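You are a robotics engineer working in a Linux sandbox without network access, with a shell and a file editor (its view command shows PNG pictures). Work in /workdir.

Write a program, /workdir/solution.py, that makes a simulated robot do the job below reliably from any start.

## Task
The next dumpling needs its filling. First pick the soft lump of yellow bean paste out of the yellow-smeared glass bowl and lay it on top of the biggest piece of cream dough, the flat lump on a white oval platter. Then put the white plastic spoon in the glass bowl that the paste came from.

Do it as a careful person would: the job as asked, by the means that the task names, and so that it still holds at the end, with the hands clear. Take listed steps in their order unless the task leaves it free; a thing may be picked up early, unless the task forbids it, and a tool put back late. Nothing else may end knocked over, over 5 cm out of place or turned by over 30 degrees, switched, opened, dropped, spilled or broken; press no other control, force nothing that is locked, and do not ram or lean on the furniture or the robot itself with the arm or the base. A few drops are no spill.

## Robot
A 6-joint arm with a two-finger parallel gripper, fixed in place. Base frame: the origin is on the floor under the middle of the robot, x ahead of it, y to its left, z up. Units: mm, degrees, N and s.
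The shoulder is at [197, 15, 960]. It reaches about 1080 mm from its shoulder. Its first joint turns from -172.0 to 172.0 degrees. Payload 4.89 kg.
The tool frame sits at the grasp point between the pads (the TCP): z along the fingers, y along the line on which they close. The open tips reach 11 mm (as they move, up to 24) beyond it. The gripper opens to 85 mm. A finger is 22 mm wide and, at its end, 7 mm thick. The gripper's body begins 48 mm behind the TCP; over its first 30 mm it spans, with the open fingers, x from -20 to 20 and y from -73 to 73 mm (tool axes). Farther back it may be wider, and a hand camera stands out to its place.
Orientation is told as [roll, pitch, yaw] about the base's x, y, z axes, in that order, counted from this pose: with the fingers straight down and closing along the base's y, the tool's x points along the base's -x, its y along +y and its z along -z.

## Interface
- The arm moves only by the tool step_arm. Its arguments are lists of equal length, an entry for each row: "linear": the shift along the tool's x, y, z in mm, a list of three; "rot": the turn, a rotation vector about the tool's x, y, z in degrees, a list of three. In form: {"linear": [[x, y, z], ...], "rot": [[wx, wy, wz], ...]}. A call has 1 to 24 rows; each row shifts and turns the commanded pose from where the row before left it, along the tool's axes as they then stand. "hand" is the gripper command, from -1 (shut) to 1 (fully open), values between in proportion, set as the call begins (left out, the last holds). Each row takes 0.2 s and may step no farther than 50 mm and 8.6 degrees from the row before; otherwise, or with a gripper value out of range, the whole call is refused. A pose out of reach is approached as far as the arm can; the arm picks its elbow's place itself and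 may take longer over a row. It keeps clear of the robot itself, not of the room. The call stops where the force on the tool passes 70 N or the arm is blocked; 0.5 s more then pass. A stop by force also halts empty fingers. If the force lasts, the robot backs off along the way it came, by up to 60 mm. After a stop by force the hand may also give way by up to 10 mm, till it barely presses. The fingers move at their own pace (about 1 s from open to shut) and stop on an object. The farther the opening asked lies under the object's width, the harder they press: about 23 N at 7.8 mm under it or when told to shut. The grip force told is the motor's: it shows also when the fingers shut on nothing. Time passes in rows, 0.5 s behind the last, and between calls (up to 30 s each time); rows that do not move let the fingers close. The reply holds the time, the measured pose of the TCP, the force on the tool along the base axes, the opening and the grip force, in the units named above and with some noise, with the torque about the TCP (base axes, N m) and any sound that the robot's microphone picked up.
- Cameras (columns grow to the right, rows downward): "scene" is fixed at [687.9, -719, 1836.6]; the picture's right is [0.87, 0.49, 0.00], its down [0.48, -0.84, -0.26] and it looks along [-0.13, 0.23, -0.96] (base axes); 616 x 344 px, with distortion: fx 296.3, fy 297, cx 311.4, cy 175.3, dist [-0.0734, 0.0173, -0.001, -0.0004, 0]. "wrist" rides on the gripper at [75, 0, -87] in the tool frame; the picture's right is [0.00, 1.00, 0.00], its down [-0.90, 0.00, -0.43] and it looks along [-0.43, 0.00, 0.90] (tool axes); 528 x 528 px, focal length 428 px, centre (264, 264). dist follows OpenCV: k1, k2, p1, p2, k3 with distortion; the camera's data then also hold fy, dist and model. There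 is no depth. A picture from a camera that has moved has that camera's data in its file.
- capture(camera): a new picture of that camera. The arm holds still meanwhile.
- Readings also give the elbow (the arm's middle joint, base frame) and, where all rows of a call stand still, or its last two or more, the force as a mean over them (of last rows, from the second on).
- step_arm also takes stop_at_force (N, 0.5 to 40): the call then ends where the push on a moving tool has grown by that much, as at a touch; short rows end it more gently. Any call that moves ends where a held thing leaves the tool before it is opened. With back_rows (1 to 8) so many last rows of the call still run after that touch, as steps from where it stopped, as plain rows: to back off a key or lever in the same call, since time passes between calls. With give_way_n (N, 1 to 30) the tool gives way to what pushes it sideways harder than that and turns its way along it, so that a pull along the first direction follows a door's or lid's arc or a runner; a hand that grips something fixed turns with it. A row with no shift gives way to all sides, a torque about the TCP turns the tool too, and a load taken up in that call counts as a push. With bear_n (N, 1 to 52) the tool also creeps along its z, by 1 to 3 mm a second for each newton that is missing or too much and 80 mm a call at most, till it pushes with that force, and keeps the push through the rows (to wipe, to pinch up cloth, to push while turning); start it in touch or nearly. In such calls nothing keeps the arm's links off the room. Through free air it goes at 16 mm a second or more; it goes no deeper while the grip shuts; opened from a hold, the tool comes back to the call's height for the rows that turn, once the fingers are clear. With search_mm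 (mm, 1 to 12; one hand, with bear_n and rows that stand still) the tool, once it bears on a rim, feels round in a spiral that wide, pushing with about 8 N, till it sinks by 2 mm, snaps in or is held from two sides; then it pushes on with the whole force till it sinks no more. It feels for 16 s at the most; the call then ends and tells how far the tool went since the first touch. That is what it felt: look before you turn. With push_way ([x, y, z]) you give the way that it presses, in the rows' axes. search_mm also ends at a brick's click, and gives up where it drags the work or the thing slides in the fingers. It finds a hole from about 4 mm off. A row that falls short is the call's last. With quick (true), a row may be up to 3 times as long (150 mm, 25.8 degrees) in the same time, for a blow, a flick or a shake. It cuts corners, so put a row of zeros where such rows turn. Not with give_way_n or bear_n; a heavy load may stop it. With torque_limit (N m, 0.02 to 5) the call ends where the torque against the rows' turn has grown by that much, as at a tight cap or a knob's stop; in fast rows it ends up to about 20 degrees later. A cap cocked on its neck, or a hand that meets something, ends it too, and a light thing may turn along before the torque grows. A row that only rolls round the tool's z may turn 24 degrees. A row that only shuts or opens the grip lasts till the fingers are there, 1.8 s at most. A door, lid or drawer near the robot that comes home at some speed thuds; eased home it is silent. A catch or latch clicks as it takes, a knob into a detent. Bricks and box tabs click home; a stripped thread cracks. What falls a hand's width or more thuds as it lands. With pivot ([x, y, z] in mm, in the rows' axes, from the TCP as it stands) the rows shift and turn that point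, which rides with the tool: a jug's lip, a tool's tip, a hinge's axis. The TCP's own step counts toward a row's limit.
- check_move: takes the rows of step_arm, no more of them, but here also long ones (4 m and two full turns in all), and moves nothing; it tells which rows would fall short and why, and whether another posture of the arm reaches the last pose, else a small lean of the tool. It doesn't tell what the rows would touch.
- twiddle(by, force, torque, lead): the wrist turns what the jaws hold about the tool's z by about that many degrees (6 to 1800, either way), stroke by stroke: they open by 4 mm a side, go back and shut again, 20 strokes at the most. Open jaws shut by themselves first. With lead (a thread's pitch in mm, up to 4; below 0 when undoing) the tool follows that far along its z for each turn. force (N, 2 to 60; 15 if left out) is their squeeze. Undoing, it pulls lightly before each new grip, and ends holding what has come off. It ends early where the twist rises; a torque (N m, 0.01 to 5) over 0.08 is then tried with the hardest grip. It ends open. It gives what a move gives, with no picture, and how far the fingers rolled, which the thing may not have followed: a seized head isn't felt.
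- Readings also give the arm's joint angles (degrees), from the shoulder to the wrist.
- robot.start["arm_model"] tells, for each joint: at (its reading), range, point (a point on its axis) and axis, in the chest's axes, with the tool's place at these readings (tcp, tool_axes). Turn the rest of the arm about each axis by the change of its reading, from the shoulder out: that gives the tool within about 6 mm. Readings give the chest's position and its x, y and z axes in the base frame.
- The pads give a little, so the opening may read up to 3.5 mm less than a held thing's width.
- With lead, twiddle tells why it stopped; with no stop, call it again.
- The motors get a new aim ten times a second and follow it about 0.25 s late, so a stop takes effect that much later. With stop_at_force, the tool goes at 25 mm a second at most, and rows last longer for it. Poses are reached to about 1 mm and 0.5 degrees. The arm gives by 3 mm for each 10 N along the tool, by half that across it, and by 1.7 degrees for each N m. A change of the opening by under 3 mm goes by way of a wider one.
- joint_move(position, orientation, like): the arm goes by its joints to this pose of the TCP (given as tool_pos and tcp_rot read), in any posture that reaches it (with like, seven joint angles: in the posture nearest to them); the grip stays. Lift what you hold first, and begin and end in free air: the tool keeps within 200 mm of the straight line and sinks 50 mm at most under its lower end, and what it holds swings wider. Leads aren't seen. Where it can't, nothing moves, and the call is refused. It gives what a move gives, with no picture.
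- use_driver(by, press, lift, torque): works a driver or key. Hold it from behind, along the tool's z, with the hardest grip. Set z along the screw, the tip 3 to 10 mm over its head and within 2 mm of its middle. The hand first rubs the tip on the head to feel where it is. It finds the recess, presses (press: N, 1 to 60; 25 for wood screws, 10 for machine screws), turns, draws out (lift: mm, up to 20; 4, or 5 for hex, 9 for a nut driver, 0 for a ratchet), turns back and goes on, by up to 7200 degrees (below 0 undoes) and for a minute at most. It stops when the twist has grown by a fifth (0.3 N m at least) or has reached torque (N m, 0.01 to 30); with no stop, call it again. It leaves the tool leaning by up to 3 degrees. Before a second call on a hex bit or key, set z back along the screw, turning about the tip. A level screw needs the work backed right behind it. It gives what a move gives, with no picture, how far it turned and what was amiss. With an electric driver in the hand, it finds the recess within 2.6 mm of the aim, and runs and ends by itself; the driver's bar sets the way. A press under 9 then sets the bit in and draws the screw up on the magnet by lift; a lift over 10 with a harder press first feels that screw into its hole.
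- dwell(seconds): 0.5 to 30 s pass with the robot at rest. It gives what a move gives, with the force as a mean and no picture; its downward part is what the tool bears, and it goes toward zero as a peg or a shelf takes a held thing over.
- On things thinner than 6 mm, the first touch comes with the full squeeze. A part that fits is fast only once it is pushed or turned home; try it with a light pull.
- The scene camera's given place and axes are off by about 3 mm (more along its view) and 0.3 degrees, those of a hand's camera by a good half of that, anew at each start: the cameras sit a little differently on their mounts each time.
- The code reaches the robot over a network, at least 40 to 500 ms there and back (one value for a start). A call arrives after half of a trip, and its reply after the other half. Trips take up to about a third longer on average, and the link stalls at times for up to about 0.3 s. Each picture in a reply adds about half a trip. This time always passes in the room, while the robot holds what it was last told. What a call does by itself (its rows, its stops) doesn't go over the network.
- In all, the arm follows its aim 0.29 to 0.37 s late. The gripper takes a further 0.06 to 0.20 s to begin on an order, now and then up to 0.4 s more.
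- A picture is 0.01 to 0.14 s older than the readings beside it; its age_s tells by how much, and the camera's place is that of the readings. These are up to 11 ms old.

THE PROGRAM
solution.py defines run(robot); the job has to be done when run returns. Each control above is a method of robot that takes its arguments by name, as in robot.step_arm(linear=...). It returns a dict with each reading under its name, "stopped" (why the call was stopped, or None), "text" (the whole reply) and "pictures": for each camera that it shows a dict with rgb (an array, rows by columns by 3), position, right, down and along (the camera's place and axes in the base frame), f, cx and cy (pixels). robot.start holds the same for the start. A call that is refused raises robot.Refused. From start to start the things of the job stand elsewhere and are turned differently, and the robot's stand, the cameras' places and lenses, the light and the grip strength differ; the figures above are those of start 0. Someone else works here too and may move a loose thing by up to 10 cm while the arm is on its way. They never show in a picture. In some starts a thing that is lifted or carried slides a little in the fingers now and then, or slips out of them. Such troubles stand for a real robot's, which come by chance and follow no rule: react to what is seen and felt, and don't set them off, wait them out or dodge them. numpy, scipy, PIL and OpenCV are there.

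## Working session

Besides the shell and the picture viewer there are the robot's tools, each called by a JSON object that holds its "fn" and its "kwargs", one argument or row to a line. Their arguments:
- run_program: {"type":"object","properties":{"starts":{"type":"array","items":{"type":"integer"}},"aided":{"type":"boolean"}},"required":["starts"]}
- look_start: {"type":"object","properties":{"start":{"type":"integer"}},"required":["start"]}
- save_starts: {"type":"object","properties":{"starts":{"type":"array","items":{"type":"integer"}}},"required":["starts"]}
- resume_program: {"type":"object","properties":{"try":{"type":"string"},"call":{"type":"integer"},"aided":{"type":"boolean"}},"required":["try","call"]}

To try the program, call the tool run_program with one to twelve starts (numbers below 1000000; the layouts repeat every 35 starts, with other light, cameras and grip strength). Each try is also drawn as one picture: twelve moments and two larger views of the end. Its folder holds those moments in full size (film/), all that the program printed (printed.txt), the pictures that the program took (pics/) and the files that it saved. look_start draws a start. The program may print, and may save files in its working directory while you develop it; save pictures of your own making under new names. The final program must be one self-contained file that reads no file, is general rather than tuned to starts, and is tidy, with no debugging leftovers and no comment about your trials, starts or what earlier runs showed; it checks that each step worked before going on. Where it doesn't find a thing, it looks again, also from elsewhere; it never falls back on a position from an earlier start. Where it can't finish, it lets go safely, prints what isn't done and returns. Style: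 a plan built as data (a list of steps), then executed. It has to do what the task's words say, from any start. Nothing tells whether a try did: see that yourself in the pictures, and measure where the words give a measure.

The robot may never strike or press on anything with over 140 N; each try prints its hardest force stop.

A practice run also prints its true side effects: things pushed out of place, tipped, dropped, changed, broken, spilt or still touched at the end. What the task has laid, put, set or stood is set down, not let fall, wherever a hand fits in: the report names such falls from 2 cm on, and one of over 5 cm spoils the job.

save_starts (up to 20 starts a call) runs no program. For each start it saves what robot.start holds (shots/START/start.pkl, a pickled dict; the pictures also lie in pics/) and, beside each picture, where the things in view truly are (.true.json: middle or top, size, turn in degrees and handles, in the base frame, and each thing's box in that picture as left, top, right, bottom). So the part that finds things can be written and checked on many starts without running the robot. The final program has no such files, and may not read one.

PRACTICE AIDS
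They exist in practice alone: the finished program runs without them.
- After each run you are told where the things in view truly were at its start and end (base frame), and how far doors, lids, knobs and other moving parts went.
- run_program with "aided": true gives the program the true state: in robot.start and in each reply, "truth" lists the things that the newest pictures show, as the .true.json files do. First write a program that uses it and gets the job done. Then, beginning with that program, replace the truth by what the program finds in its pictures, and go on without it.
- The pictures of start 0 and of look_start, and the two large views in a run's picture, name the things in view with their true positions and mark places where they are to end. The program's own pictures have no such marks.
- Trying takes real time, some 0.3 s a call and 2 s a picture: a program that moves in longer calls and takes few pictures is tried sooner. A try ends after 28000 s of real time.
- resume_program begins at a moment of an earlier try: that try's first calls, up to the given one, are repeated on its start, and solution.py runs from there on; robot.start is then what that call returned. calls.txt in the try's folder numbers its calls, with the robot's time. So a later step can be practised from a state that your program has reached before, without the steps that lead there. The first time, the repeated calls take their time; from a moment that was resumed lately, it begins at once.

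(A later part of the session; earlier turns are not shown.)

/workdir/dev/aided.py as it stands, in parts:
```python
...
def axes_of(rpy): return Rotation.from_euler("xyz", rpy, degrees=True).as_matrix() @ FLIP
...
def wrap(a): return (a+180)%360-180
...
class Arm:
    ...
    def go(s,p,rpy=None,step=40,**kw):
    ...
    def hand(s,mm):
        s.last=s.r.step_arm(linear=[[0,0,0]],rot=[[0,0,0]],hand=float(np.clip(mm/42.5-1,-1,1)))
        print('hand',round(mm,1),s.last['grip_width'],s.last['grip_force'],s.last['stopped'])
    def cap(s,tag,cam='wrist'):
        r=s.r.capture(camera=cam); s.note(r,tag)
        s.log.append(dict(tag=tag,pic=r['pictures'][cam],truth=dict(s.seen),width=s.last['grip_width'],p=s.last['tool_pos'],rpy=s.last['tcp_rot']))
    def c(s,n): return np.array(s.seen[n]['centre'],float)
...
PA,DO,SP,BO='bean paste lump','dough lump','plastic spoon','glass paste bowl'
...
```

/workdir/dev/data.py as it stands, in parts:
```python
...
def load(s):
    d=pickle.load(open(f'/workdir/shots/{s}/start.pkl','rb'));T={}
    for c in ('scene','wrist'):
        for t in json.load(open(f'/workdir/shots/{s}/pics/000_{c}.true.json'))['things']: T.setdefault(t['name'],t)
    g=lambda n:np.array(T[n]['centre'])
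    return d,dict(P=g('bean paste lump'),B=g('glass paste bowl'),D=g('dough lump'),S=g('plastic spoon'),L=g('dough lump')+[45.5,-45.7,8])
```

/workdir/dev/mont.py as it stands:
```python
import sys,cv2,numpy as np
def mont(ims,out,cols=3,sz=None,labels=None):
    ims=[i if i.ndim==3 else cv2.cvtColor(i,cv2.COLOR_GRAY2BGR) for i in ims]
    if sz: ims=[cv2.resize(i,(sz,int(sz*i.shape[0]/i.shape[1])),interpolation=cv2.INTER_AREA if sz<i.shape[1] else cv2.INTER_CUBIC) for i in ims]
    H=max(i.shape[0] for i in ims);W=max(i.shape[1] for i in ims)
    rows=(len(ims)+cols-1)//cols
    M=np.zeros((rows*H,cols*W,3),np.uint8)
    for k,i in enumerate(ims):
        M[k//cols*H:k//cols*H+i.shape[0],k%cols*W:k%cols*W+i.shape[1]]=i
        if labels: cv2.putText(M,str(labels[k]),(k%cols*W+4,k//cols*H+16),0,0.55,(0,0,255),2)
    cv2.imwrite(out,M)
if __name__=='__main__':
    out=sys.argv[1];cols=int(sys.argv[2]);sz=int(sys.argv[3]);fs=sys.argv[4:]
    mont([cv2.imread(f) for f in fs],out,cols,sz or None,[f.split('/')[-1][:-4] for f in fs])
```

{"fn": "run_program", "kwargs": {
  "starts": [45,20,12,16,49,2],
  "aided": true
}}

```text
start 45: the program ran to its end; ended at 86 s after 57 calls; force stops 0; side effects: none; picture: runs/011_start45/film.png
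truly, at the start (base frame, mm): bean paste lump middle [671.0, -489.0, 805.0]; dough lump middle [677.0, -207.0, 810.0]; plastic spoon middle [788.0, -227.0, 823.0], turned -174.0 degrees; glass paste bowl middle [575.0, -539.0, 832.0], turned 18.0 degrees; dough piece middle [706.0, -209.0, 811.0]; dough piece middle [713.0, -228.0, 811.0]; oval platter middle [723.0, -252.0, 818.0], turned -150.0 degrees; untied leaf parcel middle [771.0, -309.0, 810.0]; untied leaf parcel middle [739.0, -339.0, 811.0]
truly, at the end (base frame, mm): bean paste lump middle [677.0, -210.0, 821.0]; dough lump middle [677.0, -207.0, 810.0]; plastic spoon middle [584.0, -546.0, 831.0], turned 135.0 degrees; glass paste bowl middle [575.0, -539.0, 832.0], turned 17.0 degrees; dough piece middle [706.0, -209.0, 811.0]; dough piece middle [714.0, -228.0, 811.0]; oval platter middle [723.0, -252.0, 818.0], turned -151.0 degrees; untied leaf parcel middle [771.0, -309.0, 810.0]; untied leaf parcel middle [739.0, -339.0, 811.0]; rice bowl middle [978.0, -381.0, 826.0], turned -135.0 degrees; glass oil bowl middle [921.0, -508.0, 832.0], turned -135.0 degrees
truly, parts that move: top island drawer unit drawer slides from 0 (shut) to 475 (open) mm: 0 at the start, 0 to 0 on the way, 0 at the end; second island drawer unit drawer slides from 0 (shut) to 475 (open) mm: 0 at the start, 0 to 0 on the way, 0 at the end
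 [678.0, -207.0, 843.0] None None tcp [682.2, -206.1, 864.5]
go [ 681.5 -207.9  842.7] [-0. 10. 11.] -> [681.3, -208.0, 842.2] w 24.8 0.1 t 36.5  []
   CHANGE D4 bean paste lump [678.0, -207.0, 843.0] -> [677.0, -209.0, 821.0] None None tcp [681.3, -208.0, 842.2]
hand 36.1 35.9 0.1 None
go [ 693.4 -205.6  911.6] [-0. 10. 11.] -> [693.9, -205.6, 910.9] w 35.9 0.1 t 41.0  []
hand 28 27.9 0.1 None
go [ 768.3 -257.5  999.1] [  0.   5. -17.] -> [768.7, -257.0, 999.1] w 27.9 0.0 t 44.7  []
go [ 789.2 -190.7  999.1] [  0.   5. -17.] -> [789.8, -190.1, 998.2] w 27.9 0.1 t 46.9  []
go [ 776.5 -228.2  904.6] [  0. -14.   6.] -> [776.3, -227.6, 903.9] w 27.9 0.0 t 49.4  []
go [ 792.8 -226.5  838.6] [  0. -14.   6.] -> [791.1, -227.0, 844.7] w 27.9 0.2 t 54.3 stopped in row 18: the force on the tool changed by as much as was asked; the commanded pose now lies on the r []
go [ 790.6 -227.1  846.6] [ -0. -14.   6.] -> [791.0, -226.8, 846.8] w 27.9 0.0 t 55.8  []
hand 0 9.3 21.7 None
go [ 793.5 -226.7  862.4] [ -0. -14.   6.] -> [793.6, -225.9, 862.3] w 9.3 21.9 t 59.7  []
go [ 793.5 -226.7  922.4] [ -0. -14.   6.] -> [793.3, -225.3, 922.5] w 9.3 21.4 t 61.6  []
   CHANGE Sheld plastic spoon [788.0, -227.0, 823.0] -> [790.0, -225.0, 898.0] -174.0 14 tcp [793.3, -225.3, 922.5]
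go [ 580.2 -472.1  984. ] [  0. -12. -46.] -> [582.7, -474.3, 984.6] w 9.3 21.6 t 65.5  []
   CHANGE B1 plastic spoon [790.0, -225.0, 898.0] -> [581.0, -471.0, 960.0] 135.0 12 tcp [582.7, -474.3, 984.6]
go [ 551.3 -514.2  966.9] [  0. -12. -46.] -> [553.3, -514.9, 967.6] w 9.3 21.8 t 67.7  []
   CHANGE B2 plastic spoon [581.0, -471.0, 960.0] -> [551.0, -512.0, 944.0] 135.0 12 tcp [553.3, -514.9, 967.6]
go [ 583.6 -548.   917.4] [  0. -14. -46.] -> [585.8, -547.5, 917.1] w 9.3 22.6 t 70.0  []
   CHANGE B3 plastic spoon [551.0, -512.0, 944.0] -> [584.0, -545.0, 893.0] 134.0 14 tcp [585.8, -547.5, 917.1]
go [ 583.6 -548.   847.4] [  0. -14. -46.] -> [585.2, -548.8, 855.9] w 9.3 21.6 t 74.8 stopped in row 18: the force on the tool changed by as much as was asked; the commanded pose now lies on the r []
   CHANGE B4 plastic spoon [584.0, -545.0, 893.0] -> [583.0, -547.0, 832.0] 134.0 13 tcp [585.2, -548.8, 855.9]
hand 22 22.4 0.0 None
go [ 571.8 -534.8  933.5] [  0. -14. -46.] -> [573.0, -534.4, 933.7] w 22.4 0.0 t 79.2  []
go [ 570.2 -534.   998.4] [  0.   5. -46.] -> [571.7, -533.1, 997.7] w 22.4 0.1 t 81.5  []
go [ 662.6 -202.2 1005.3] [  0.   5. -19.] -> [663.5, -203.9, 1004.7] w 22.4 0.0 t 85.0  []

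start 20: the program ran to its end; ended at 82 s after 57 calls; force stops 0; side effects: none; picture: runs/011_start20/film.png
truly, at the start (base frame, mm): bean paste lump middle [706.0, -525.0, 805.0]; dough lump middle [712.0, -242.0, 810.0]; plastic spoon middle [824.0, -263.0, 823.0], turned -174.0 degrees; glass paste bowl middle [670.0, -621.0, 832.0], turned -136.0 degrees; dough piece middle [741.0, -245.0, 811.0]; dough piece middle [749.0, -263.0, 811.0]; oval platter middle [758.0, -288.0, 818.0], turned -151.0 degrees
truly, at the end (base frame, mm): bean paste lump middle [705.0, -525.0, 806.0]; dough lump middle [713.0, -241.0, 810.0]; plastic spoon middle [676.0, -627.0, 830.0], turned 135.0 degrees; glass paste bowl middle [670.0, -620.0, 832.0], turned -136.0 degrees; dough piece middle [741.0, -244.0, 811.0]; dough piece middle [749.0, -262.0, 811.0]; oval platter middle [758.0, -287.0, 818.0], turned -151.0 degrees; untied leaf parcel middle [806.0, -345.0, 810.0]; untied leaf parcel middle [774.0, -374.0, 811.0]; rice bowl middle [1013.0, -417.0, 826.0], turned -135.0 degrees; glass oil bowl middle [956.0, -544.0, 832.0], turned -135.0 degrees
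truly, parts that move: top island drawer unit drawer slides from 0 (shut) to 475 (open) mm: 0 at the start, 0 to 0 on the way, 0 at the end; second island drawer unit drawer slides from 0 (shut) to 475 (open) mm: 0 at the start, 0 to 0 on the way, 0 at the end; right island cupboard door turns from 0 (shut) to 108 (open) degrees: 0 at the start, 0 to 0 on the way, 0 at the end
7 -275.5  910.5] [   0.  -10. -110.] -> [732.1, -274.8, 910.4] w 24.9 0.0 t 29.2  []
go [738.7   7.5 865.5] [   0.  -10. -110.] -> [739.4, 6.4, 864.9] w 24.9 0.2 t 34.6  []
go [738.7   7.5 842.5] [   0.  -10. -110.] -> [739.5, 8.9, 842.3] w 24.9 0.0 t 37.6  []
hand 36.1 35.5 0.0 None
go [742.8  18.9 911.4] [   0.  -10. -110.] -> [743.9, 19.3, 911.7] w 35.5 0.1 t 41.3  []
hand 28 27.8 0.0 None
go [ 803.5 -292.9  999.1] [  0.   5. -19.] -> [803.5, -292.5, 1000.9] w 27.8 0.0 t 46.2  []
go [ 826.2 -226.8  999.1] [  0.   5. -19.] -> [826.7, -225.6, 1001.2] w 27.8 0.1 t 48.0  []
go [ 812.5 -264.2  904.6] [  0. -14.   6.] -> [811.6, -263.0, 903.2] w 27.8 0.1 t 50.1  []
go [ 828.8 -262.5  838.6] [  0. -14.   6.] -> [827.7, -262.7, 845.1] w 27.8 0.0 t 54.7 stopped in row 18: the force on the tool changed by as much as was asked; the commanded pose now lies on the r []
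go [ 827.2 -262.8  847. ] [  0. -14.   6.] -> [826.6, -263.3, 847.5] w 27.8 0.0 t 56.0  []
hand 0 9.6 43.5 None
go [ 830.1 -262.4  862.8] [  0. -14.   6.] -> [829.9, -262.6, 862.9] w 9.6 43.8 t 59.5  []
go [ 830.1 -262.4  922.8] [  0. -14.   6.] -> [829.4, -261.4, 922.9] w 9.6 44.9 t 61.2  []
   CHANGE Sheld plastic spoon [824.0, -263.0, 823.0] -> [827.0, -262.0, 899.0] -174.0 14 tcp [829.4, -261.4, 922.9]
go [ 674.3 -554.   984. ] [  0. -12. -46.] -> [674.6, -554.1, 984.9] w 9.2 43.8 t 64.6  []
   CHANGE B1 plastic spoon [827.0, -262.0, 899.0] -> [671.0, -551.0, 960.0] 135.0 10 tcp [674.6, -554.1, 984.9]
go [ 646.  -596.5  966.9] [  0. -12. -46.] -> [647.2, -597.2, 967.8] w 9.2 43.9 t 66.4  []
   CHANGE B2 plastic spoon [671.0, -551.0, 960.0] -> [644.0, -594.0, 943.0] 135.0 10 tcp [647.2, -597.2, 967.8]
go [ 678.7 -629.8  917.4] [  0. -14. -46.] -> [678.9, -629.4, 917.4] w 9.2 44.0 t 68.4  []
   CHANGE B3 plastic spoon [644.0, -594.0, 943.0] -> [676.0, -626.0, 892.0] 135.0 12 tcp [678.9, -629.4, 917.4]
go [ 678.7 -629.8  847.4] [  0. -14. -46.] -> [679.9, -630.9, 858.2] w 8.6 43.7 t 72.7 stopped in row 17: the force on the tool changed by as much as was asked; the commanded pose now lies on the r []
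   CHANGE B4 plastic spoon [676.0, -626.0, 892.0] -> [675.0, -626.0, 833.0] 135.0 11 tcp [679.9, -630.9, 858.2]
hand 22 22.3 0.0 None
go [ 666.3 -617.1  935.8] [  0. -14. -45.] -> [667.8, -617.7, 936.9] w 22.3 0.1 t 76.6  []
go [ 653.  -602.7  996.8] [  0.  -1. -45.] -> [653.5, -602.9, 998.9] w 22.3 0.1 t 78.3  []
go [ 698.8 -235.7 1005.3] [  0.   5. -20.] -> [699.5, -236.5, 1009.3] w 22.3 0.1 t 81.7  []

start 12: the program ran to its end; ended at 91 s after 57 calls; force stops 0; side effects: none; picture: runs/011_start12/film.png
truly, at the start (base frame, mm): bean paste lump middle [706.0, -595.0, 805.0]; dough lump middle [712.0, -313.0, 810.0]; plastic spoon middle [824.0, -334.0, 823.0], turned -174.0 degrees; glass paste bowl middle [619.0, -658.0, 832.0], turned -3.0 degrees; leaf shred middle [547.0, -494.0, 801.0]; leaf shred middle [553.0, -503.0, 801.0]
truly, at the end (base frame, mm): bean paste lump middle [705.0, -594.0, 806.0]; dough lump middle [712.0, -313.0, 810.0]; plastic spoon middle [624.0, -665.0, 831.0], turned 131.0 degrees; glass paste bowl middle [619.0, -657.0, 832.0], turned -3.0 degrees; dough piece middle [741.0, -315.0, 811.0]; dough piece middle [749.0, -334.0, 811.0]; oval platter middle [758.0, -358.0, 818.0], turned -151.0 degrees; untied leaf parcel middle [806.0, -416.0, 810.0]; untied leaf parcel middle [775.0, -445.0, 811.0]; rice bowl middle [1013.0, -487.0, 826.0], turned -135.0 degrees; tied leaf parcel middle [1054.0, -221.0, 810.0]; tied leaf parcel middle [1064.0, -253.0, 813.0]; leaf tie middle [1083.0, -296.0, 817.0]; glass oil bowl middle [956.0, -615.0, 832.0], turned -135.0 degrees; tied leaf parcel middle [1091.0, -224.0, 810.0]
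truly, parts that move: top island drawer unit drawer slides from 0 (shut) to 475 (open) mm: 0 at the start, 0 to 0 on the way, 0 at the end
351.1  910.1] [   0.  -10. -130.] -> [718.4, -350.0, 910.2] w 27.3 0.0 t 32.0  []
go [726.4 -70.1 865.1] [   0.  -10. -130.] -> [725.6, -70.8, 864.6] w 27.3 0.0 t 37.5  []
go [726.4 -70.1 842.1] [   0.  -10. -130.] -> [726.5, -70.2, 842.4] w 27.3 0.1 t 40.8  []
hand 38.7 39.1 0.1 None
go [734.2 -60.7 911. ] [   0.  -10. -130.] -> [734.1, -60.9, 909.8] w 39.1 0.0 t 44.9  []
hand 28 27.9 0.0 None
go [ 801.1 -362.2  999.1] [  0.   5. -24.] -> [801.8, -363.4, 998.1] w 27.9 0.2 t 50.8  []
go [ 829.2 -298.1  999.1] [  0.   5. -24.] -> [831.7, -297.5, 997.9] w 27.9 0.1 t 52.9  []
go [ 812.5 -335.2  904.6] [  0. -14.   6.] -> [814.0, -334.3, 904.4] w 27.9 0.0 t 55.6  []
go [ 828.8 -333.5  838.6] [  0. -14.   6.] -> [829.3, -334.0, 846.4] w 27.9 0.1 t 60.4 stopped in row 18: the force on the tool changed by as much as was asked; the commanded pose now lies on the r []
go [ 828.8 -334.1  848.3] [  0. -14.   6.] -> [828.5, -334.0, 848.4] w 27.9 0.1 t 61.8  []
hand 0 9.3 28.5 None
go [ 831.7 -333.7  864.1] [  0. -14.   6.] -> [830.5, -332.0, 863.6] w 9.3 29.0 t 65.6  []
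go [ 831.7 -333.7  924.1] [  0. -14.   6.] -> [831.0, -332.9, 923.7] w 9.3 28.6 t 67.5  []
   CHANGE Sheld plastic spoon [824.0, -334.0, 823.0] -> [826.0, -333.0, 898.0] -174.0 14 tcp [831.0, -332.9, 923.7]
go [ 628.1 -591.5  984. ] [  0. -12. -50.] -> [629.7, -590.5, 985.0] w 9.3 28.6 t 71.3  []
   CHANGE B1 plastic spoon [826.0, -333.0, 898.0] -> [626.0, -586.0, 959.0] 131.0 12 tcp [629.7, -590.5, 985.0]
go [ 596.8 -631.9  966.9] [  0. -12. -50.] -> [597.2, -632.3, 965.9] w 9.3 28.8 t 73.3  []
   CHANGE B2 plastic spoon [626.0, -586.0, 959.0] -> [594.0, -628.0, 941.0] 131.0 12 tcp [597.2, -632.3, 965.9]
go [ 627.  -667.5  917.4] [  0. -14. -50.] -> [627.9, -666.9, 916.1] w 9.3 29.1 t 75.6  []
   CHANGE B3 plastic spoon [594.0, -628.0, 941.0] -> [625.0, -663.0, 890.0] 131.0 14 tcp [627.9, -666.9, 916.1]
go [ 627.  -667.5  847.4] [  0. -14. -50.] -> [626.7, -668.5, 859.6] w 9.3 28.8 t 80.0 stopped in row 17: the force on the tool changed by as much as was asked; the commanded pose now lies on the r []
   CHANGE B4 plastic spoon [625.0, -663.0, 890.0] -> [624.0, -665.0, 834.0] 131.0 12 tcp [626.7, -668.5, 859.6]
hand 22 22.1 0.0 None
go [ 614.2 -653.8  937.2] [  0. -14. -49.] -> [615.2, -652.8, 939.6] w 22.1 0.1 t 84.3  []
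go [ 608.9 -645.1  997.8] [  0.   2. -50.] -> [608.6, -643.4, 999.5] w 22.1 0.0 t 86.4  []
go [ 698.3 -306.4 1005.3] [  0.   5. -26.] -> [697.1, -305.2, 1005.8] w 22.1 0.1 t 89.8  []

start 16: the program ran to its end; ended at 78 s after 57 calls; force stops 0; side effects: none; picture: runs/011_start16/film.png
truly, at the start (base frame, mm): bean paste lump middle [741.0, -560.0, 805.0]; dough lump middle [748.0, -277.0, 810.0]; plastic spoon middle [859.0, -298.0, 823.0], turned -174.0 degrees; glass paste bowl middle [704.0, -759.0, 832.0], turned -56.0 degrees; dinner plate middle [368.0, -820.0, 812.0], turned -135.0 degrees
truly, at the end (base frame, mm): bean paste lump middle [749.0, -276.0, 821.0]; dough lump middle [748.0, -277.0, 810.0]; plastic spoon middle [713.0, -769.0, 832.0], turned 132.0 degrees; glass paste bowl middle [705.0, -759.0, 832.0], turned -56.0 degrees; dough piece middle [777.0, -280.0, 811.0]; dough piece middle [785.0, -298.0, 811.0]; oval platter middle [794.0, -323.0, 818.0], turned -151.0 degrees; untied leaf parcel middle [842.0, -380.0, 810.0]; untied leaf parcel middle [810.0, -410.0, 811.0]; rice bowl middle [1049.0, -452.0, 826.0], turned -135.0 degrees; glass oil bowl middle [992.0, -579.0, 832.0], turned -135.0 degrees
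truly, parts that move: top island drawer unit drawer slides from 0 (shut) to 475 (open) mm: 0 at the start, 0 to 0 on the way, 0 at the end
7.0, 845.0] None None tcp [748.5, -277.0, 865.7]
go [ 749.  -277.4  842.2] [  0.   0. -51.] -> [748.1, -277.3, 843.7] w 16.1 0.1 t 32.7  []
   CHANGE D4 bean paste lump [748.0, -277.0, 845.0] -> [748.0, -277.0, 823.0] None None tcp [748.1, -277.3, 843.7]
hand 25.0 25.1 0.1 None
go [ 749.  -277.4  912.2] [  0.   0. -51.] -> [749.1, -276.0, 913.0] w 25.1 0.2 t 36.7  []
hand 28 28.2 0.0 None
go [ 829.1 -324.2  998.3] [  0.   2. -20.] -> [829.0, -326.1, 999.1] w 28.2 0.1 t 40.0  []
go [ 853.5 -258.6  998.3] [  0.   2. -20.] -> [856.2, -261.5, 1000.5] w 28.2 0.0 t 41.8  []
go [ 831.8 -300.9  898.8] [  0. -26.   6.] -> [828.8, -300.0, 896.5] w 28.2 0.0 t 44.2  []
go [ 861.5 -297.7  837.7] [  0. -26.   6.] -> [856.1, -294.7, 840.8] w 28.2 0.0 t 48.8 stopped in row 19: the force on the tool changed by as much as was asked; the commanded pose now lies on the r []
go [ 855.2 -294.8  842.6] [  0. -26.   6.] -> [855.4, -295.3, 842.6] w 28.2 0.1 t 50.2  []
hand 0 10.5 45.1 None
go [ 858.1 -294.5  858.3] [  0. -26.   6.] -> [858.2, -294.5, 859.8] w 10.5 45.1 t 53.8  []
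go [ 858.1 -294.5  918.3] [  0. -26.   6.] -> [857.2, -295.4, 920.0] w 10.5 44.5 t 55.7  []
   CHANGE Sheld plastic spoon [859.0, -298.0, 823.0] -> [861.0, -295.0, 900.0] -172.0 14 tcp [857.2, -295.4, 920.0]
go [ 703.  -680.6  978.4] [  0. -18. -50.] -> [701.7, -677.6, 982.4] w 10.5 44.8 t 59.5  []
   CHANGE B1 plastic spoon [861.0, -295.0, 900.0] -> [703.0, -678.0, 962.0] 132.0 7 tcp [701.7, -677.6, 982.4]
go [ 672.8 -722.2  962.6] [  0. -18. -50.] -> [674.2, -723.8, 959.8] w 10.5 44.3 t 61.3  []
   CHANGE B2 plastic spoon [703.0, -678.0, 962.0] -> [675.0, -724.0, 939.0] 132.0 7 tcp [674.2, -723.8, 959.8]
go [ 709.6 -765.6  916.1] [  0. -26. -50.] -> [712.2, -767.9, 913.2] w 10.5 44.6 t 63.3  []
   CHANGE B3 plastic spoon [675.0, -724.0, 939.0] -> [715.0, -771.0, 893.0] 132.0 14 tcp [712.2, -767.9, 913.2]
go [ 709.6 -765.6  846.1] [  0. -26. -50.] -> [710.2, -765.9, 851.6] w 10.5 44.5 t 67.7 stopped in row 18: the force on the tool changed by as much as was asked; the commanded pose now lies on the r []
   CHANGE B4 plastic spoon [715.0, -771.0, 893.0] -> [713.0, -769.0, 832.0] 132.0 14 tcp [710.2, -765.9, 851.6]
hand 22 22.0 0.1 None
go [ 687.5 -739.2  923.5] [  0. -26. -50.] -> [687.7, -739.1, 923.5] w 22.0 0.1 t 71.8  []
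go [ 662.2 -708.6  984.9] [  0. -16. -50.] -> [659.9, -707.7, 983.5] w 22.0 0.0 t 73.6  []
go [ 733.9 -271.3 1005.3] [  0.   5. -22.] -> [734.5, -272.4, 1004.2] w 22.0 0.1 t 77.5  []

start 49: the program ran to its end; ended at 83 s after 57 calls; force stops 0; side effects: none; picture: runs/011_start49/film.png
truly, at the start (base frame, mm): bean paste lump middle [741.0, -489.0, 805.0]; dough lump middle [748.0, -207.0, 810.0]; plastic spoon middle [859.0, -227.0, 823.0], turned -174.0 degrees; glass paste bowl middle [638.0, -539.0, 832.0], turned -151.0 degrees; leaf shred middle [583.0, -388.0, 801.0]; leaf shred middle [588.0, -397.0, 801.0]; dinner plate middle [368.0, -749.0, 812.0], turned -135.0 degrees
truly, at the end (base frame, mm): bean paste lump middle [742.0, -489.0, 806.0]; dough lump middle [748.0, -207.0, 810.0]; plastic spoon middle [645.0, -542.0, 830.0], turned 136.0 degrees; glass paste bowl middle [637.0, -538.0, 832.0], turned -151.0 degrees; dough piece middle [776.0, -209.0, 811.0]; dough piece middle [784.0, -228.0, 811.0]; oval platter middle [793.0, -252.0, 818.0], turned -150.0 degrees; untied leaf parcel middle [842.0, -309.0, 810.0]; untied leaf parcel middle [810.0, -339.0, 811.0]; rice bowl middle [1049.0, -381.0, 826.0], turned -135.0 degrees; tied leaf parcel middle [1089.0, -115.0, 810.0]; tied leaf parcel middle [1099.0, -147.0, 813.0]; leaf tie middle [1119.0, -189.0, 817.0]; glass oil bowl middle [992.0, -508.0, 832.0], turned -135.0 degrees; tied leaf parcel middle [1127.0, -118.0, 810.0]
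truly, parts that move: top island drawer unit drawer slides from 0 (shut) to 475 (open) mm: 0 at the start, 0 to 0 on the way, 0 at the end; second island drawer unit drawer slides from 0 (shut) to 475 (open) mm: 0 at the start, 0 to 0 on the way, 0 at the end; third island drawer unit drawer slides from 0 (shut) to 475 (open) mm: 0 at the start, 0 to 0 on the way, 0 at the end
1.8 863.6] [ 0.  0. 20.] -> [767.2, 110.5, 864.8] w 26.2 0.0 t 34.6  []
go [767.  111.8 840.6] [ 0.  0. 20.] -> [766.5, 111.6, 841.0] w 26.2 0.1 t 37.6  []
hand 37.7 37.3 0.0 None
go [767.  111.8 910.6] [ 0.  0. 20.] -> [765.7, 111.3, 911.4] w 37.3 0.0 t 41.6  []
hand 28 28.4 0.0 None
go [ 840.1 -258.   999.1] [  0.   5. -16.] -> [840.7, -258.0, 998.6] w 28.4 0.1 t 46.2  []
go [ 859.3 -190.7  999.1] [  0.   5. -16.] -> [859.5, -191.7, 999.6] w 28.4 0.1 t 48.0  []
go [ 847.5 -228.2  904.6] [  0. -14.   6.] -> [847.6, -230.3, 904.9] w 28.4 0.0 t 50.2  []
go [ 863.8 -226.5  838.6] [  0. -14.   6.] -> [863.2, -227.9, 845.2] w 28.4 0.1 t 54.9 stopped in row 18: the force on the tool changed by as much as was asked; the commanded pose now lies on the r []
go [ 862.7 -228.   847.1] [  0. -14.   6.] -> [861.9, -227.0, 846.3] w 28.4 0.0 t 56.2  []
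hand 0 9.5 20.5 None
go [ 865.6 -227.6  862.9] [  0. -14.   6.] -> [864.9, -226.1, 863.0] w 9.5 21.2 t 59.6  []
go [ 865.6 -227.6  922.9] [  0. -14.   6.] -> [864.1, -227.0, 923.2] w 9.5 21.3 t 61.4  []
   CHANGE Sheld plastic spoon [859.0, -227.0, 823.0] -> [861.0, -227.0, 900.0] -173.0 14 tcp [864.1, -227.0, 923.2]
go [ 639.4 -471.9  984. ] [  0. -12. -43.] -> [634.8, -471.7, 984.6] w 9.5 21.3 t 64.8  []
   CHANGE B1 plastic spoon [861.0, -227.0, 900.0] -> [632.0, -469.0, 961.0] 137.0 11 tcp [634.8, -471.7, 984.6]
go [ 612.9 -515.6  966.9] [  0. -12. -43.] -> [613.2, -516.0, 966.2] w 9.5 21.5 t 66.7  []
   CHANGE B2 plastic spoon [632.0, -469.0, 961.0] -> [610.0, -513.0, 943.0] 137.0 11 tcp [613.2, -516.0, 966.2]
go [ 647.1 -547.5  917.4] [  0. -14. -43.] -> [648.5, -546.9, 915.7] w 9.5 20.5 t 68.8  []
   CHANGE B3 plastic spoon [610.0, -513.0, 943.0] -> [646.0, -544.0, 892.0] 137.0 13 tcp [648.5, -546.9, 915.7]
go [ 647.1 -547.5  847.4] [  0. -14. -43.] -> [650.5, -545.8, 859.1] w 8.8 21.0 t 73.1 stopped in row 17: the force on the tool changed by as much as was asked; the commanded pose now lies on the r []
   CHANGE B4 plastic spoon [646.0, -544.0, 892.0] -> [645.0, -541.0, 835.0] 137.0 11 tcp [650.5, -545.8, 859.1]
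hand 22 23.0 0.0 None
go [ 636.3 -532.6  936.7] [  0. -14. -43.] -> [637.0, -534.0, 937.0] w 23.0 0.0 t 77.1  []
   CHANGE B5 plastic spoon [645.0, -541.0, 835.0] -> [645.0, -542.0, 830.0] 136.0 11 tcp [637.0, -534.0, 937.0]
go [ 631.9 -533.3  998.4] [  0.   5. -43.] -> [631.8, -533.7, 997.5] w 23.0 0.1 t 79.1  []
go [ 733.5 -202.6 1005.3] [  0.   5. -17.] -> [735.2, -202.7, 1007.3] w 23.0 0.0 t 82.3  []

start 2: the program ran to its end; ended at 72 s after 57 calls; force stops 0; side effects: none; picture: runs/011_start2/film.png
truly, at the start (base frame, mm): bean paste lump middle [777.0, -524.0, 805.0]; dough lump middle [783.0, -242.0, 810.0]; plastic spoon middle [894.0, -263.0, 823.0], turned -174.0 degrees; glass paste bowl middle [697.0, -717.0, 832.0], turned -106.0 degrees
truly, at the end (base frame, mm): bean paste lump middle [783.0, -241.0, 821.0]; dough lump middle [783.0, -241.0, 810.0]; plastic spoon middle [700.0, -721.0, 830.0], turned 132.0 degrees; glass paste bowl middle [697.0, -716.0, 832.0], turned -106.0 degrees; dough piece middle [812.0, -244.0, 811.0]; dough piece middle [820.0, -263.0, 811.0]; oval platter middle [829.0, -287.0, 818.0], turned -151.0 degrees; untied leaf parcel middle [877.0, -345.0, 810.0]; untied leaf parcel middle [845.0, -374.0, 811.0]; rice bowl middle [1084.0, -417.0, 826.0], turned -135.0 degrees; tied leaf parcel middle [1125.0, -150.0, 810.0]; tied leaf parcel middle [1135.0, -182.0, 813.0]; leaf tie middle [1154.0, -225.0, 817.0]; glass oil bowl middle [1027.0, -544.0, 832.0], turned -135.0 degrees; tied leaf parcel middle [1162.0, -153.0, 810.0]
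truly, parts that move: top island drawer unit drawer slides from 0 (shut) to 475 (open) mm: 0 at the start, 0 to 0 on the way, 0 at the end; second island drawer unit drawer slides from 0 (shut) to 475 (open) mm: 0 at the start, 0 to 0 on the way, 0 at the end
41.1, 841.8] w 16.1 0.0 t 30.6  []
   CHANGE D4 bean paste lump [783.0, -241.0, 845.0] -> [782.0, -242.0, 822.0] None None tcp [781.8, -241.1, 841.8]
hand 25.0 25.0 0.2 None
go [ 782.1 -240.8  912.4] [  0.  -0. -50.] -> [781.2, -241.9, 912.2] w 25.0 0.1 t 34.0  []
hand 28 27.9 0.1 None
go [ 856.7 -288.   997.1] [  0.  -1. -18.] -> [855.6, -288.0, 994.7] w 27.9 0.1 t 37.7  []
go [ 877.8 -221.2  997.1] [  0.  -1. -18.] -> [875.4, -220.8, 995.8] w 27.9 0.0 t 39.3  []
go [ 877.1 -264.8  903. ] [  0. -18.   6.] -> [874.9, -265.5, 903.1] w 27.9 0.0 t 41.3  []
go [ 898.  -262.6  838.3] [  0. -18.   6.] -> [896.5, -263.2, 843.2] w 27.9 0.1 t 45.5 stopped in row 18: the force on the tool changed by as much as was asked; the commanded pose now lies on the r []
go [ 895.9 -263.3  845.1] [  0. -18.   6.] -> [895.4, -263.9, 845.0] w 27.9 0.1 t 46.8  []
hand 0 10.2 28.8 None
go [ 898.8 -263.   860.8] [  0. -18.   6.] -> [898.3, -262.6, 860.9] w 10.2 28.4 t 50.1  []
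go [ 898.8 -263.   920.8] [  0. -18.   6.] -> [899.4, -263.5, 921.8] w 9.2 29.2 t 51.8  []
   CHANGE Sheld plastic spoon [895.0, -263.0, 823.0] -> [896.0, -264.0, 899.0] -174.0 13 tcp [899.4, -263.5, 921.8]
go [ 704.6 -650.3  984. ] [  0. -12. -48.] -> [703.9, -651.2, 982.3] w 9.0 28.5 t 55.2  []
   CHANGE B1 plastic spoon [896.0, -264.0, 899.0] -> [697.0, -644.0, 960.0] 132.0 5 tcp [703.9, -651.2, 982.3]
go [ 674.2 -691.4  966.9] [  0. -12. -48.] -> [673.5, -692.7, 966.8] w 9.0 29.3 t 56.8  []
   CHANGE B2 plastic spoon [697.0, -644.0, 960.0] -> [666.0, -684.0, 944.0] 132.0 4 tcp [673.5, -692.7, 966.8]
go [ 704.4 -725.3  917.1] [  0. -18. -48.] -> [703.2, -726.1, 917.8] w 9.0 29.2 t 58.6  []
   CHANGE B3 plastic spoon [666.0, -684.0, 944.0] -> [697.0, -719.0, 894.0] 132.0 10 tcp [703.2, -726.1, 917.8]
go [ 704.4 -725.3  847.1] [  0. -18. -48.] -> [704.8, -725.4, 861.7] w 9.0 29.1 t 62.6 stopped in row 16: the force on the tool changed by as much as was asked; the commanded pose now lies on the r []
   CHANGE B4 plastic spoon [697.0, -719.0, 894.0] -> [698.0, -719.0, 838.0] 132.0 10 tcp [704.8, -725.4, 861.7]
hand 22 22.4 0.0 None
go [ 688.4 -706.9  937.8] [ -0. -18. -48.] -> [688.0, -706.8, 938.4] w 22.4 0.0 t 66.3  []
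   CHANGE B5 plastic spoon [698.0, -719.0, 838.0] -> [700.0, -721.0, 830.0] 132.0 7 tcp [688.0, -706.8, 938.4]
go [ 663.9 -678.8  991. ] [  0. -10. -48.] -> [664.5, -679.4, 991.7] w 22.4 0.0 t 67.8  []
go [ 768.6 -236.2 1005.3] [  0.   5. -18.] -> [769.3, -236.5, 1008.0] w 22.4 0.0 t 71.4  []
```

```bash
cd /workdir && for s in 45 20 12 49; do grep -E "PLAN|^hand" runs/011_start$s/printed.txt | head -3 | tr '\n' ' '; echo; done; cat > dev/show.py <<'E'
import sys,pickle,glob
sys.path.insert(0,'/workdir/dev')
from mont import mont
out,cols,sz,tags=sys.argv[1],int(sys.argv[2]),int(sys.argv[3]),sys.argv[4].split(',')
ims=[];lab=[]
for r in sys.argv[5:]:
    for k,l in enumerate(pickle.load(open(f'{r}/log.pkl','rb'))):
        if l['tag'] in tags or tags==['all']: ims.append(l['pic']['rgb'][:,:,::-1].copy());lab.append(r.split('start')[-1]+' '+str(k)+' '+l['tag'])
mont(ims,out,cols,sz,lab)
E
python3 dev/show.py pics/a.png 5 340 P1,P3,P4,P5,Pheld runs/011_start{45,20,12,49}
```

```text
PLAN [0, 10, np.float64(10.934948822921996)] mis 60.0 gap 11.589715769549654 hand 43.1 42.8 0.1 None hand 24.9 24.8 0.2 None 
PLAN [0, -10, np.float64(249.79690248517267)] mis 60.0 gap 12.549043971534658 hand 43.1 42.7 0.1 None hand 24.9 24.9 0.1 None 
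PLAN [0, -10, np.float64(230.3715650886202)] mis 80.0 gap 11.817355623809672 hand 45.7 46.3 0.0 None hand 26.9 27.3 0.2 None 
PLAN [0, 0, np.float64(20.392480293836684)] mis 70.0 gap 12.714467949140104 hand 44.7 45.0 0.1 None hand 26.1 26.0 0.0 None 
```

View /workdir/pics/a.png

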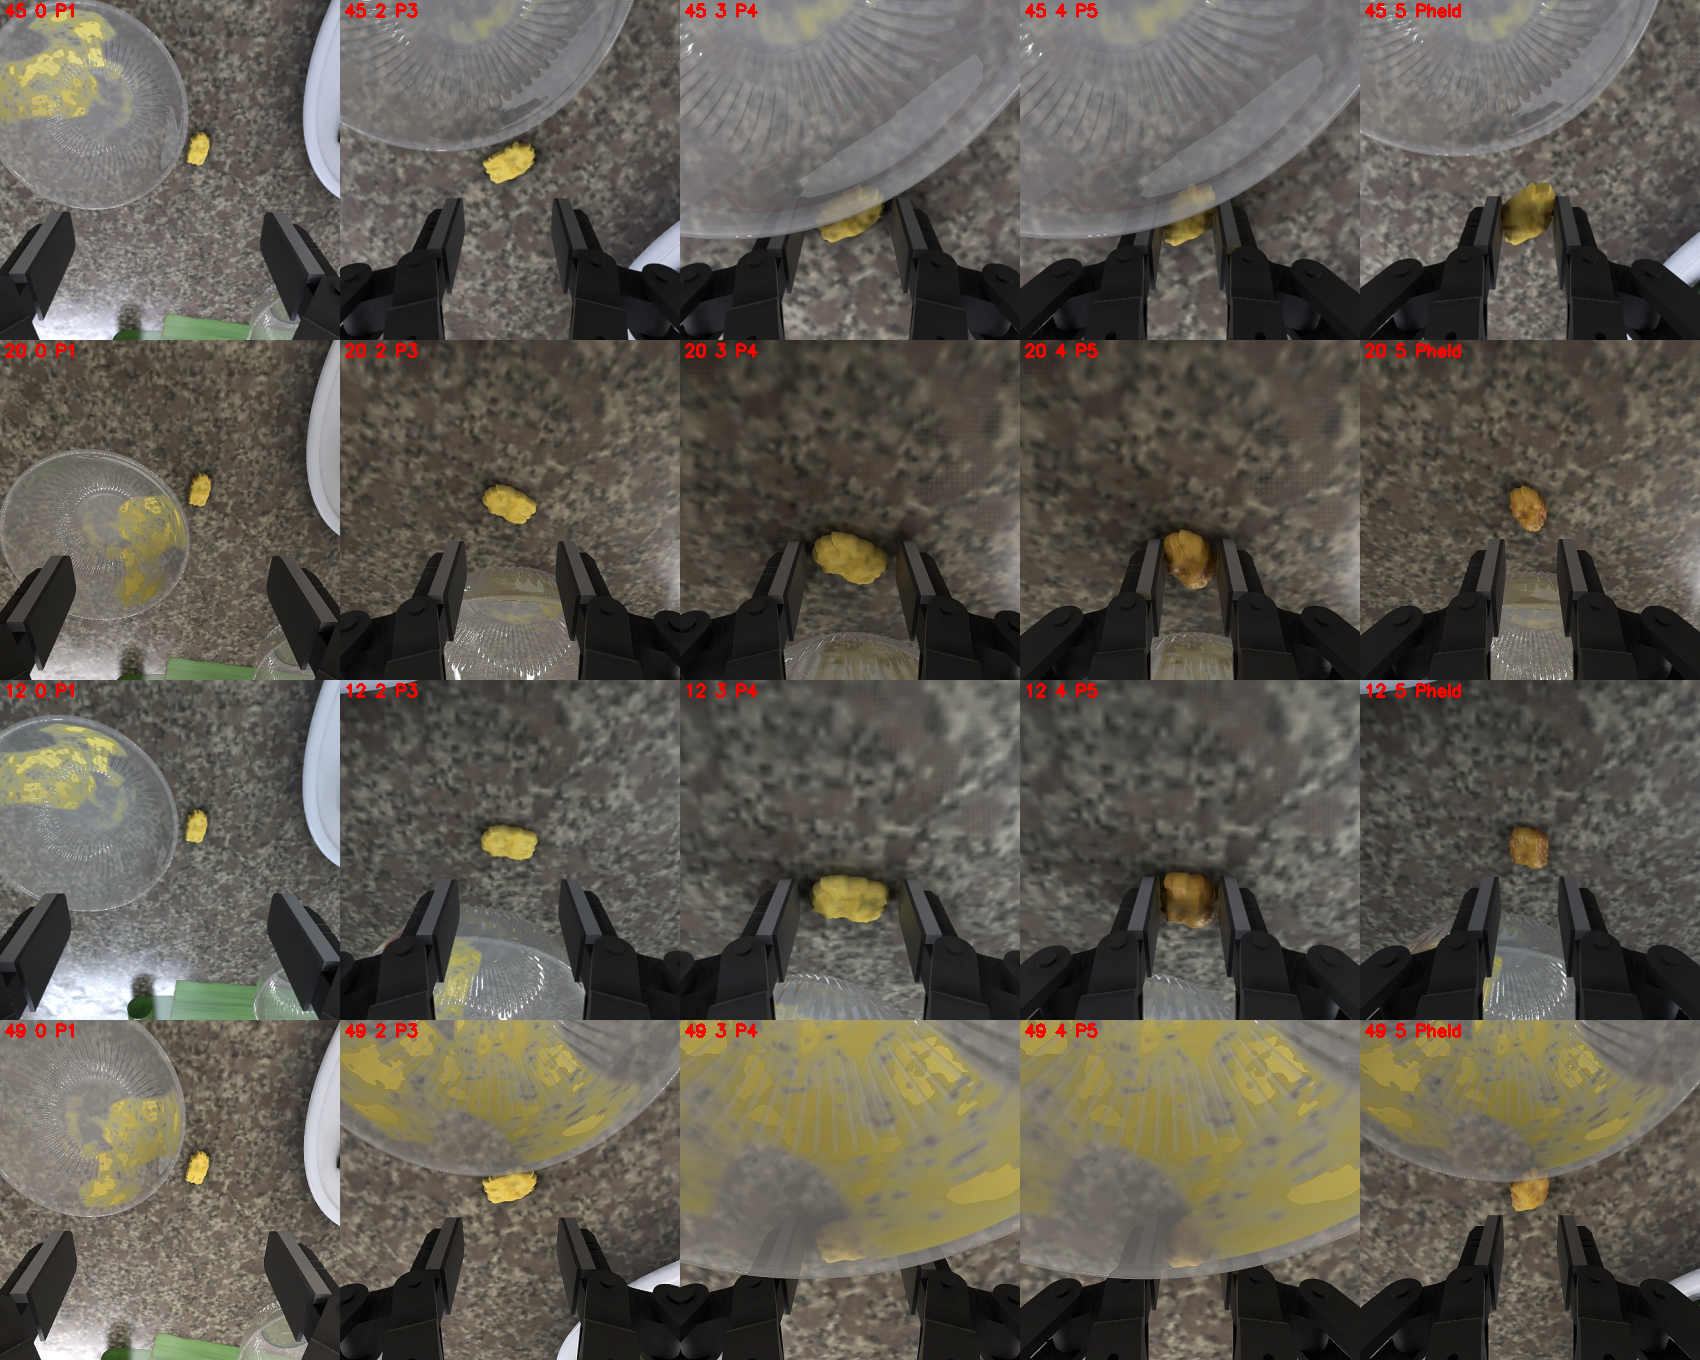

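```bash
cd /workdir && cat > dev/quiet.py <<'E'
import builtins
_dbg=open('debug.txt','w')
def print(*a,**k): builtins.print(*a,file=_dbg,flush=True)
E
cat dev/quiet.py dev/aided.py > solution.py; cat >> solution.py <<'E'
def size(a):
    t=a.seen[PA]; C=np.array(t['corners']); y=axes_of(a.rpy)[:,1]
    return t['centre'],round(np.ptp(C@y),1),t['top_z']
def run(robot):
    a=Arm(robot)
    P=a.c(PA); C=np.array(a.seen[PA]['corners'])[:,:2]-P[:2]
    e=np.linalg.svd(C)[2][0]; ax=np.degrees(np.arctan2(e[1],e[0])); ax=wrap(2*(ax+57))/2-57
    mis,ws={(671,-560):(90,(45,41,38,35,32,29,26)),(635,-524):(0,(33,26,23,20,17,14)),(706,-524):(40,(42,38,35,32,29,26,23,20,17))}[(int(P[0]),int(P[1]))]
    rpy=[0,0,ax+mis]; a.hand(ws[0])
    a.go([P[0],P[1],880],rpy); a.go([P[0],P[1],825.5],step=6); a.cap('a')
    for w in ws[1:]:
        a.hand(w); a.cap(f'w{w}'); print('SIZE',w,a.last['grip_width'],a.last['grip_force'],size(a))
        if w<=ws[0]-9:
            a.go([P[0],P[1],835.5],step=3); a.cap('lift'); print('SIZE   lift',size(a))
            if a.c(PA)[2]>812:
                a.go([P[0],P[1],850],step=5); robot.dwell(seconds=10); a.go([P[0]-100,P[1]+100,850],step=30);a.go([P[0],P[1],850],step=30); a.cap('dwell'); print('SIZE   dwell',size(a))
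                a.go([P[0],P[1],825.5],step=3); break
            a.go([P[0],P[1],825.5],step=3)
    a.hand(45); a.cap('open'); print('SIZE open',size(a))
    a.go([P[0],P[1],880]); a.cap('end')
    pickle.dump(a.log,open('log.pkl','wb'))
E
```

```text
(no output)
```

{"fn": "run_program", "kwargs": {
  "starts": [0,18,3],
  "aided": true
}}

```text
start 0: the program ran to its end; ended at 56 s after 32 calls; force stops 0; side effects: none; picture: runs/012_start0/film.png
truly, at the start (base frame, mm): bean paste lump middle [671.0, -560.0, 805.0]; dough lump middle [677.0, -277.0, 810.0]; plastic spoon middle [788.0, -298.0, 823.0], turned -174.0 degrees; glass paste bowl middle [624.0, -753.0, 832.0], turned -28.0 degrees; leaf shred middle [512.0, -459.0, 801.0]; leaf shred middle [518.0, -468.0, 801.0]
truly, at the end (base frame, mm): bean paste lump middle [671.0, -560.0, 805.0]; dough lump middle [677.0, -277.0, 810.0]; plastic spoon middle [788.0, -298.0, 823.0], turned -174.0 degrees; glass paste bowl middle [624.0, -753.0, 832.0], turned -28.0 degrees; untied leaf parcel middle [739.0, -410.0, 811.0]; untied leaf parcel middle [771.0, -380.0, 810.0]; oval platter middle [723.0, -323.0, 818.0], turned -151.0 degrees; glass oil bowl middle [921.0, -579.0, 832.0], turned -135.0 degrees; dough piece middle [713.0, -298.0, 811.0]; dough piece middle [706.0, -280.0, 811.0]; leaf shred middle [978.0, -546.0, 801.0]; rice bowl middle [978.0, -452.0, 826.0], turned -135.0 degrees; banana leaf middle [974.0, -712.0, 801.0]; banana leaf middle [992.0, -726.0, 808.0]
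truly, parts that move: top island drawer unit drawer slides from 0 (shut) to 475 (open) mm: 0 at the start, 0 to 0 on the way, 0 at the end; second island drawer unit drawer slides from 0 (shut) to 475 (open) mm: 0 at the start, 0 to 0 on the way, 0 at the end

start 18: the program ran to its end; ended at 47 s after 25 calls; force stops 0; side effects: none; picture: runs/012_start18/film.png
truly, at the start (base frame, mm): bean paste lump middle [635.0, -524.0, 805.0]; dough lump middle [642.0, -242.0, 810.0]; plastic spoon middle [753.0, -263.0, 823.0], turned -174.0 degrees; glass paste bowl middle [596.0, -686.0, 832.0], turned -9.0 degrees; dough piece middle [670.0, -245.0, 811.0]; dough piece middle [678.0, -263.0, 811.0]; oval platter middle [687.0, -288.0, 818.0], turned -150.0 degrees; untied leaf parcel middle [736.0, -345.0, 810.0]; untied leaf parcel middle [704.0, -375.0, 811.0]
truly, at the end (base frame, mm): bean paste lump middle [636.0, -525.0, 805.0]; dough lump middle [642.0, -242.0, 810.0]; plastic spoon middle [753.0, -263.0, 823.0], turned -174.0 degrees; glass paste bowl middle [596.0, -686.0, 832.0], turned -9.0 degrees; untied leaf parcel middle [704.0, -375.0, 811.0]; untied leaf parcel middle [736.0, -345.0, 810.0]; oval platter middle [687.0, -288.0, 818.0], turned -150.0 degrees; glass oil bowl middle [886.0, -544.0, 832.0], turned -135.0 degrees; dough piece middle [678.0, -263.0, 811.0]; dough piece middle [670.0, -245.0, 811.0]; rice bowl middle [943.0, -417.0, 826.0], turned -135.0 degrees; banana leaf middle [938.0, -677.0, 801.0]; banana leaf middle [957.0, -691.0, 808.0]
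truly, parts that move: top island drawer unit drawer slides from 0 (shut) to 475 (open) mm: 0 at the start, 0 to 0 on the way, 0 at the end; second island drawer unit drawer slides from 0 (shut) to 475 (open) mm: 0 at the start, 0 to 0 on the way, 0 at the end; third island drawer unit drawer slides from 0 (shut) to 475 (open) mm: 0 at the start, 0 to 0 on the way, 0 at the end

start 3: the program ran to its end; ended at 55 s after 37 calls; force stops 0; side effects: none; picture: runs/012_start3/film.png
truly, at the start (base frame, mm): bean paste lump middle [706.0, -524.0, 805.0]; dough lump middle [712.0, -242.0, 810.0]; plastic spoon middle [824.0, -263.0, 823.0], turned -174.0 degrees; glass paste bowl middle [678.0, -727.0, 832.0], turned -45.0 degrees
truly, at the end (base frame, mm): bean paste lump middle [710.0, -524.0, 806.0]; dough lump middle [712.0, -242.0, 810.0]; plastic spoon middle [824.0, -263.0, 823.0], turned -174.0 degrees; glass paste bowl middle [678.0, -727.0, 832.0], turned -45.0 degrees; untied leaf parcel middle [775.0, -374.0, 811.0]; untied leaf parcel middle [806.0, -345.0, 810.0]; oval platter middle [758.0, -288.0, 818.0], turned -150.0 degrees; glass oil bowl middle [956.0, -544.0, 832.0], turned -135.0 degrees; dough piece middle [749.0, -263.0, 811.0]; dough piece middle [741.0, -245.0, 811.0]; rice bowl middle [1013.0, -417.0, 826.0], turned -135.0 degrees; second island drawer unit drawer middle [726.0, -496.0, 551.0], slid to 0.0 (shut 0.0, open 475.0); banana leaf middle [1009.0, -677.0, 801.0]; banana leaf middle [1028.0, -691.0, 808.0]
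truly, parts that move: top island drawer unit drawer slides from 0 (shut) to 475 (open) mm: 0 at the start, 0 to 0 on the way, 0 at the end; second island drawer unit drawer slides from 0 (shut) to 475 (open) mm: 0 at the start, 0 to 0 on the way, 0 at the end; third island drawer unit drawer slides from 0 (shut) to 475 (open) mm: 0 at the start, 0 to 0 on the way, 0 at the end
```

```bash
cd /workdir && R=$(ls -d runs/*_start* | tail -3); for r in $R; do echo $r; grep -E "SIZE|stopped" $r/debug.txt | sed 's/np.float64//g'; done; python3 - $R <<'E'
import sys,pickle
sys.path.insert(0,'/workdir/dev')
from mont import mont
ims=[];lab=[]
for r in sys.argv[1:]:
    for l in pickle.load(open(r+'/log.pkl','rb')):
        if l['tag']!='lift': ims.append(l['pic']['rgb'][200:420,154:374,::-1].copy());lab.append(r[-2:]+l['tag'])
mont(ims,'/workdir/pics/a.png',9,200,lab)
E
```

```text
runs/012_start0
SIZE 41 41.0 0.0 ([671.0, -560.0, 805.0], (34.2), 812.0)
SIZE 38 38.4 0.0 ([671.0, -560.0, 805.0], (34.2), 812.0)
SIZE 35 35.2 0.1 ([671.0, -560.0, 805.0], (34.2), 812.0)
SIZE   lift ([671.0, -560.0, 805.0], (34.2), 812.0)
SIZE 32 32.0 0.5 ([671.0, -560.0, 805.0], (30.5), 812.0)
SIZE   lift ([671.0, -560.0, 812.0], (30.5), 819.0)
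SIZE 29 28.3 0.7 ([671.0, -559.0, 805.0], (24.2), 812.0)
SIZE   lift ([671.0, -560.0, 815.0], (26.9), 822.0)
SIZE   dwell ([671.0, -560.0, 828.0], (26.3), 835.0)
SIZE open ([671.0, -560.0, 805.0], (26.2), 812.0)
runs/012_start18
SIZE 26 26.4 0.0 ([635.0, -524.0, 805.0], (13.9), 812.0)
SIZE 23 23.2 0.0 ([635.0, -524.0, 805.0], (13.9), 812.0)
SIZE   lift ([635.0, -524.0, 805.0], (13.9), 812.0)
SIZE 20 20.3 0.4 ([635.0, -524.0, 805.0], (14.7), 812.0)
SIZE   lift ([635.0, -524.0, 815.0], (14.7), 821.0)
SIZE   dwell ([635.0, -524.0, 829.0], (14.3), 836.0)
SIZE open ([636.0, -525.0, 805.0], (14.7), 812.0)
runs/012_start3
SIZE 38 37.9 0.1 ([706.0, -524.0, 805.0], (30.2), 812.0)
SIZE 35 34.7 0.1 ([706.0, -524.0, 805.0], (30.2), 812.0)
SIZE 32 32.1 0.0 ([706.0, -524.0, 805.0], (30.2), 812.0)
SIZE   lift ([706.0, -524.0, 805.0], (30.2), 812.0)
SIZE 29 28.6 0.1 ([706.0, -524.0, 805.0], (29.2), 812.0)
SIZE   lift ([709.0, -525.0, 805.0], (31.2), 812.0)
SIZE 26 24.2 0.3 ([709.0, -524.0, 805.0], (28.2), 813.0)
SIZE   lift ([708.0, -524.0, 805.0], (29.2), 812.0)
SIZE 23 21.1 0.5 ([708.0, -523.0, 806.0], (25.5), 813.0)
SIZE   lift ([708.0, -524.0, 814.0], (24.6), 822.0)
SIZE   dwell ([706.0, -524.0, 826.0], (24.7), 834.0)
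SIZE open ([710.0, -524.0, 806.0], (27.2), 813.0)
```

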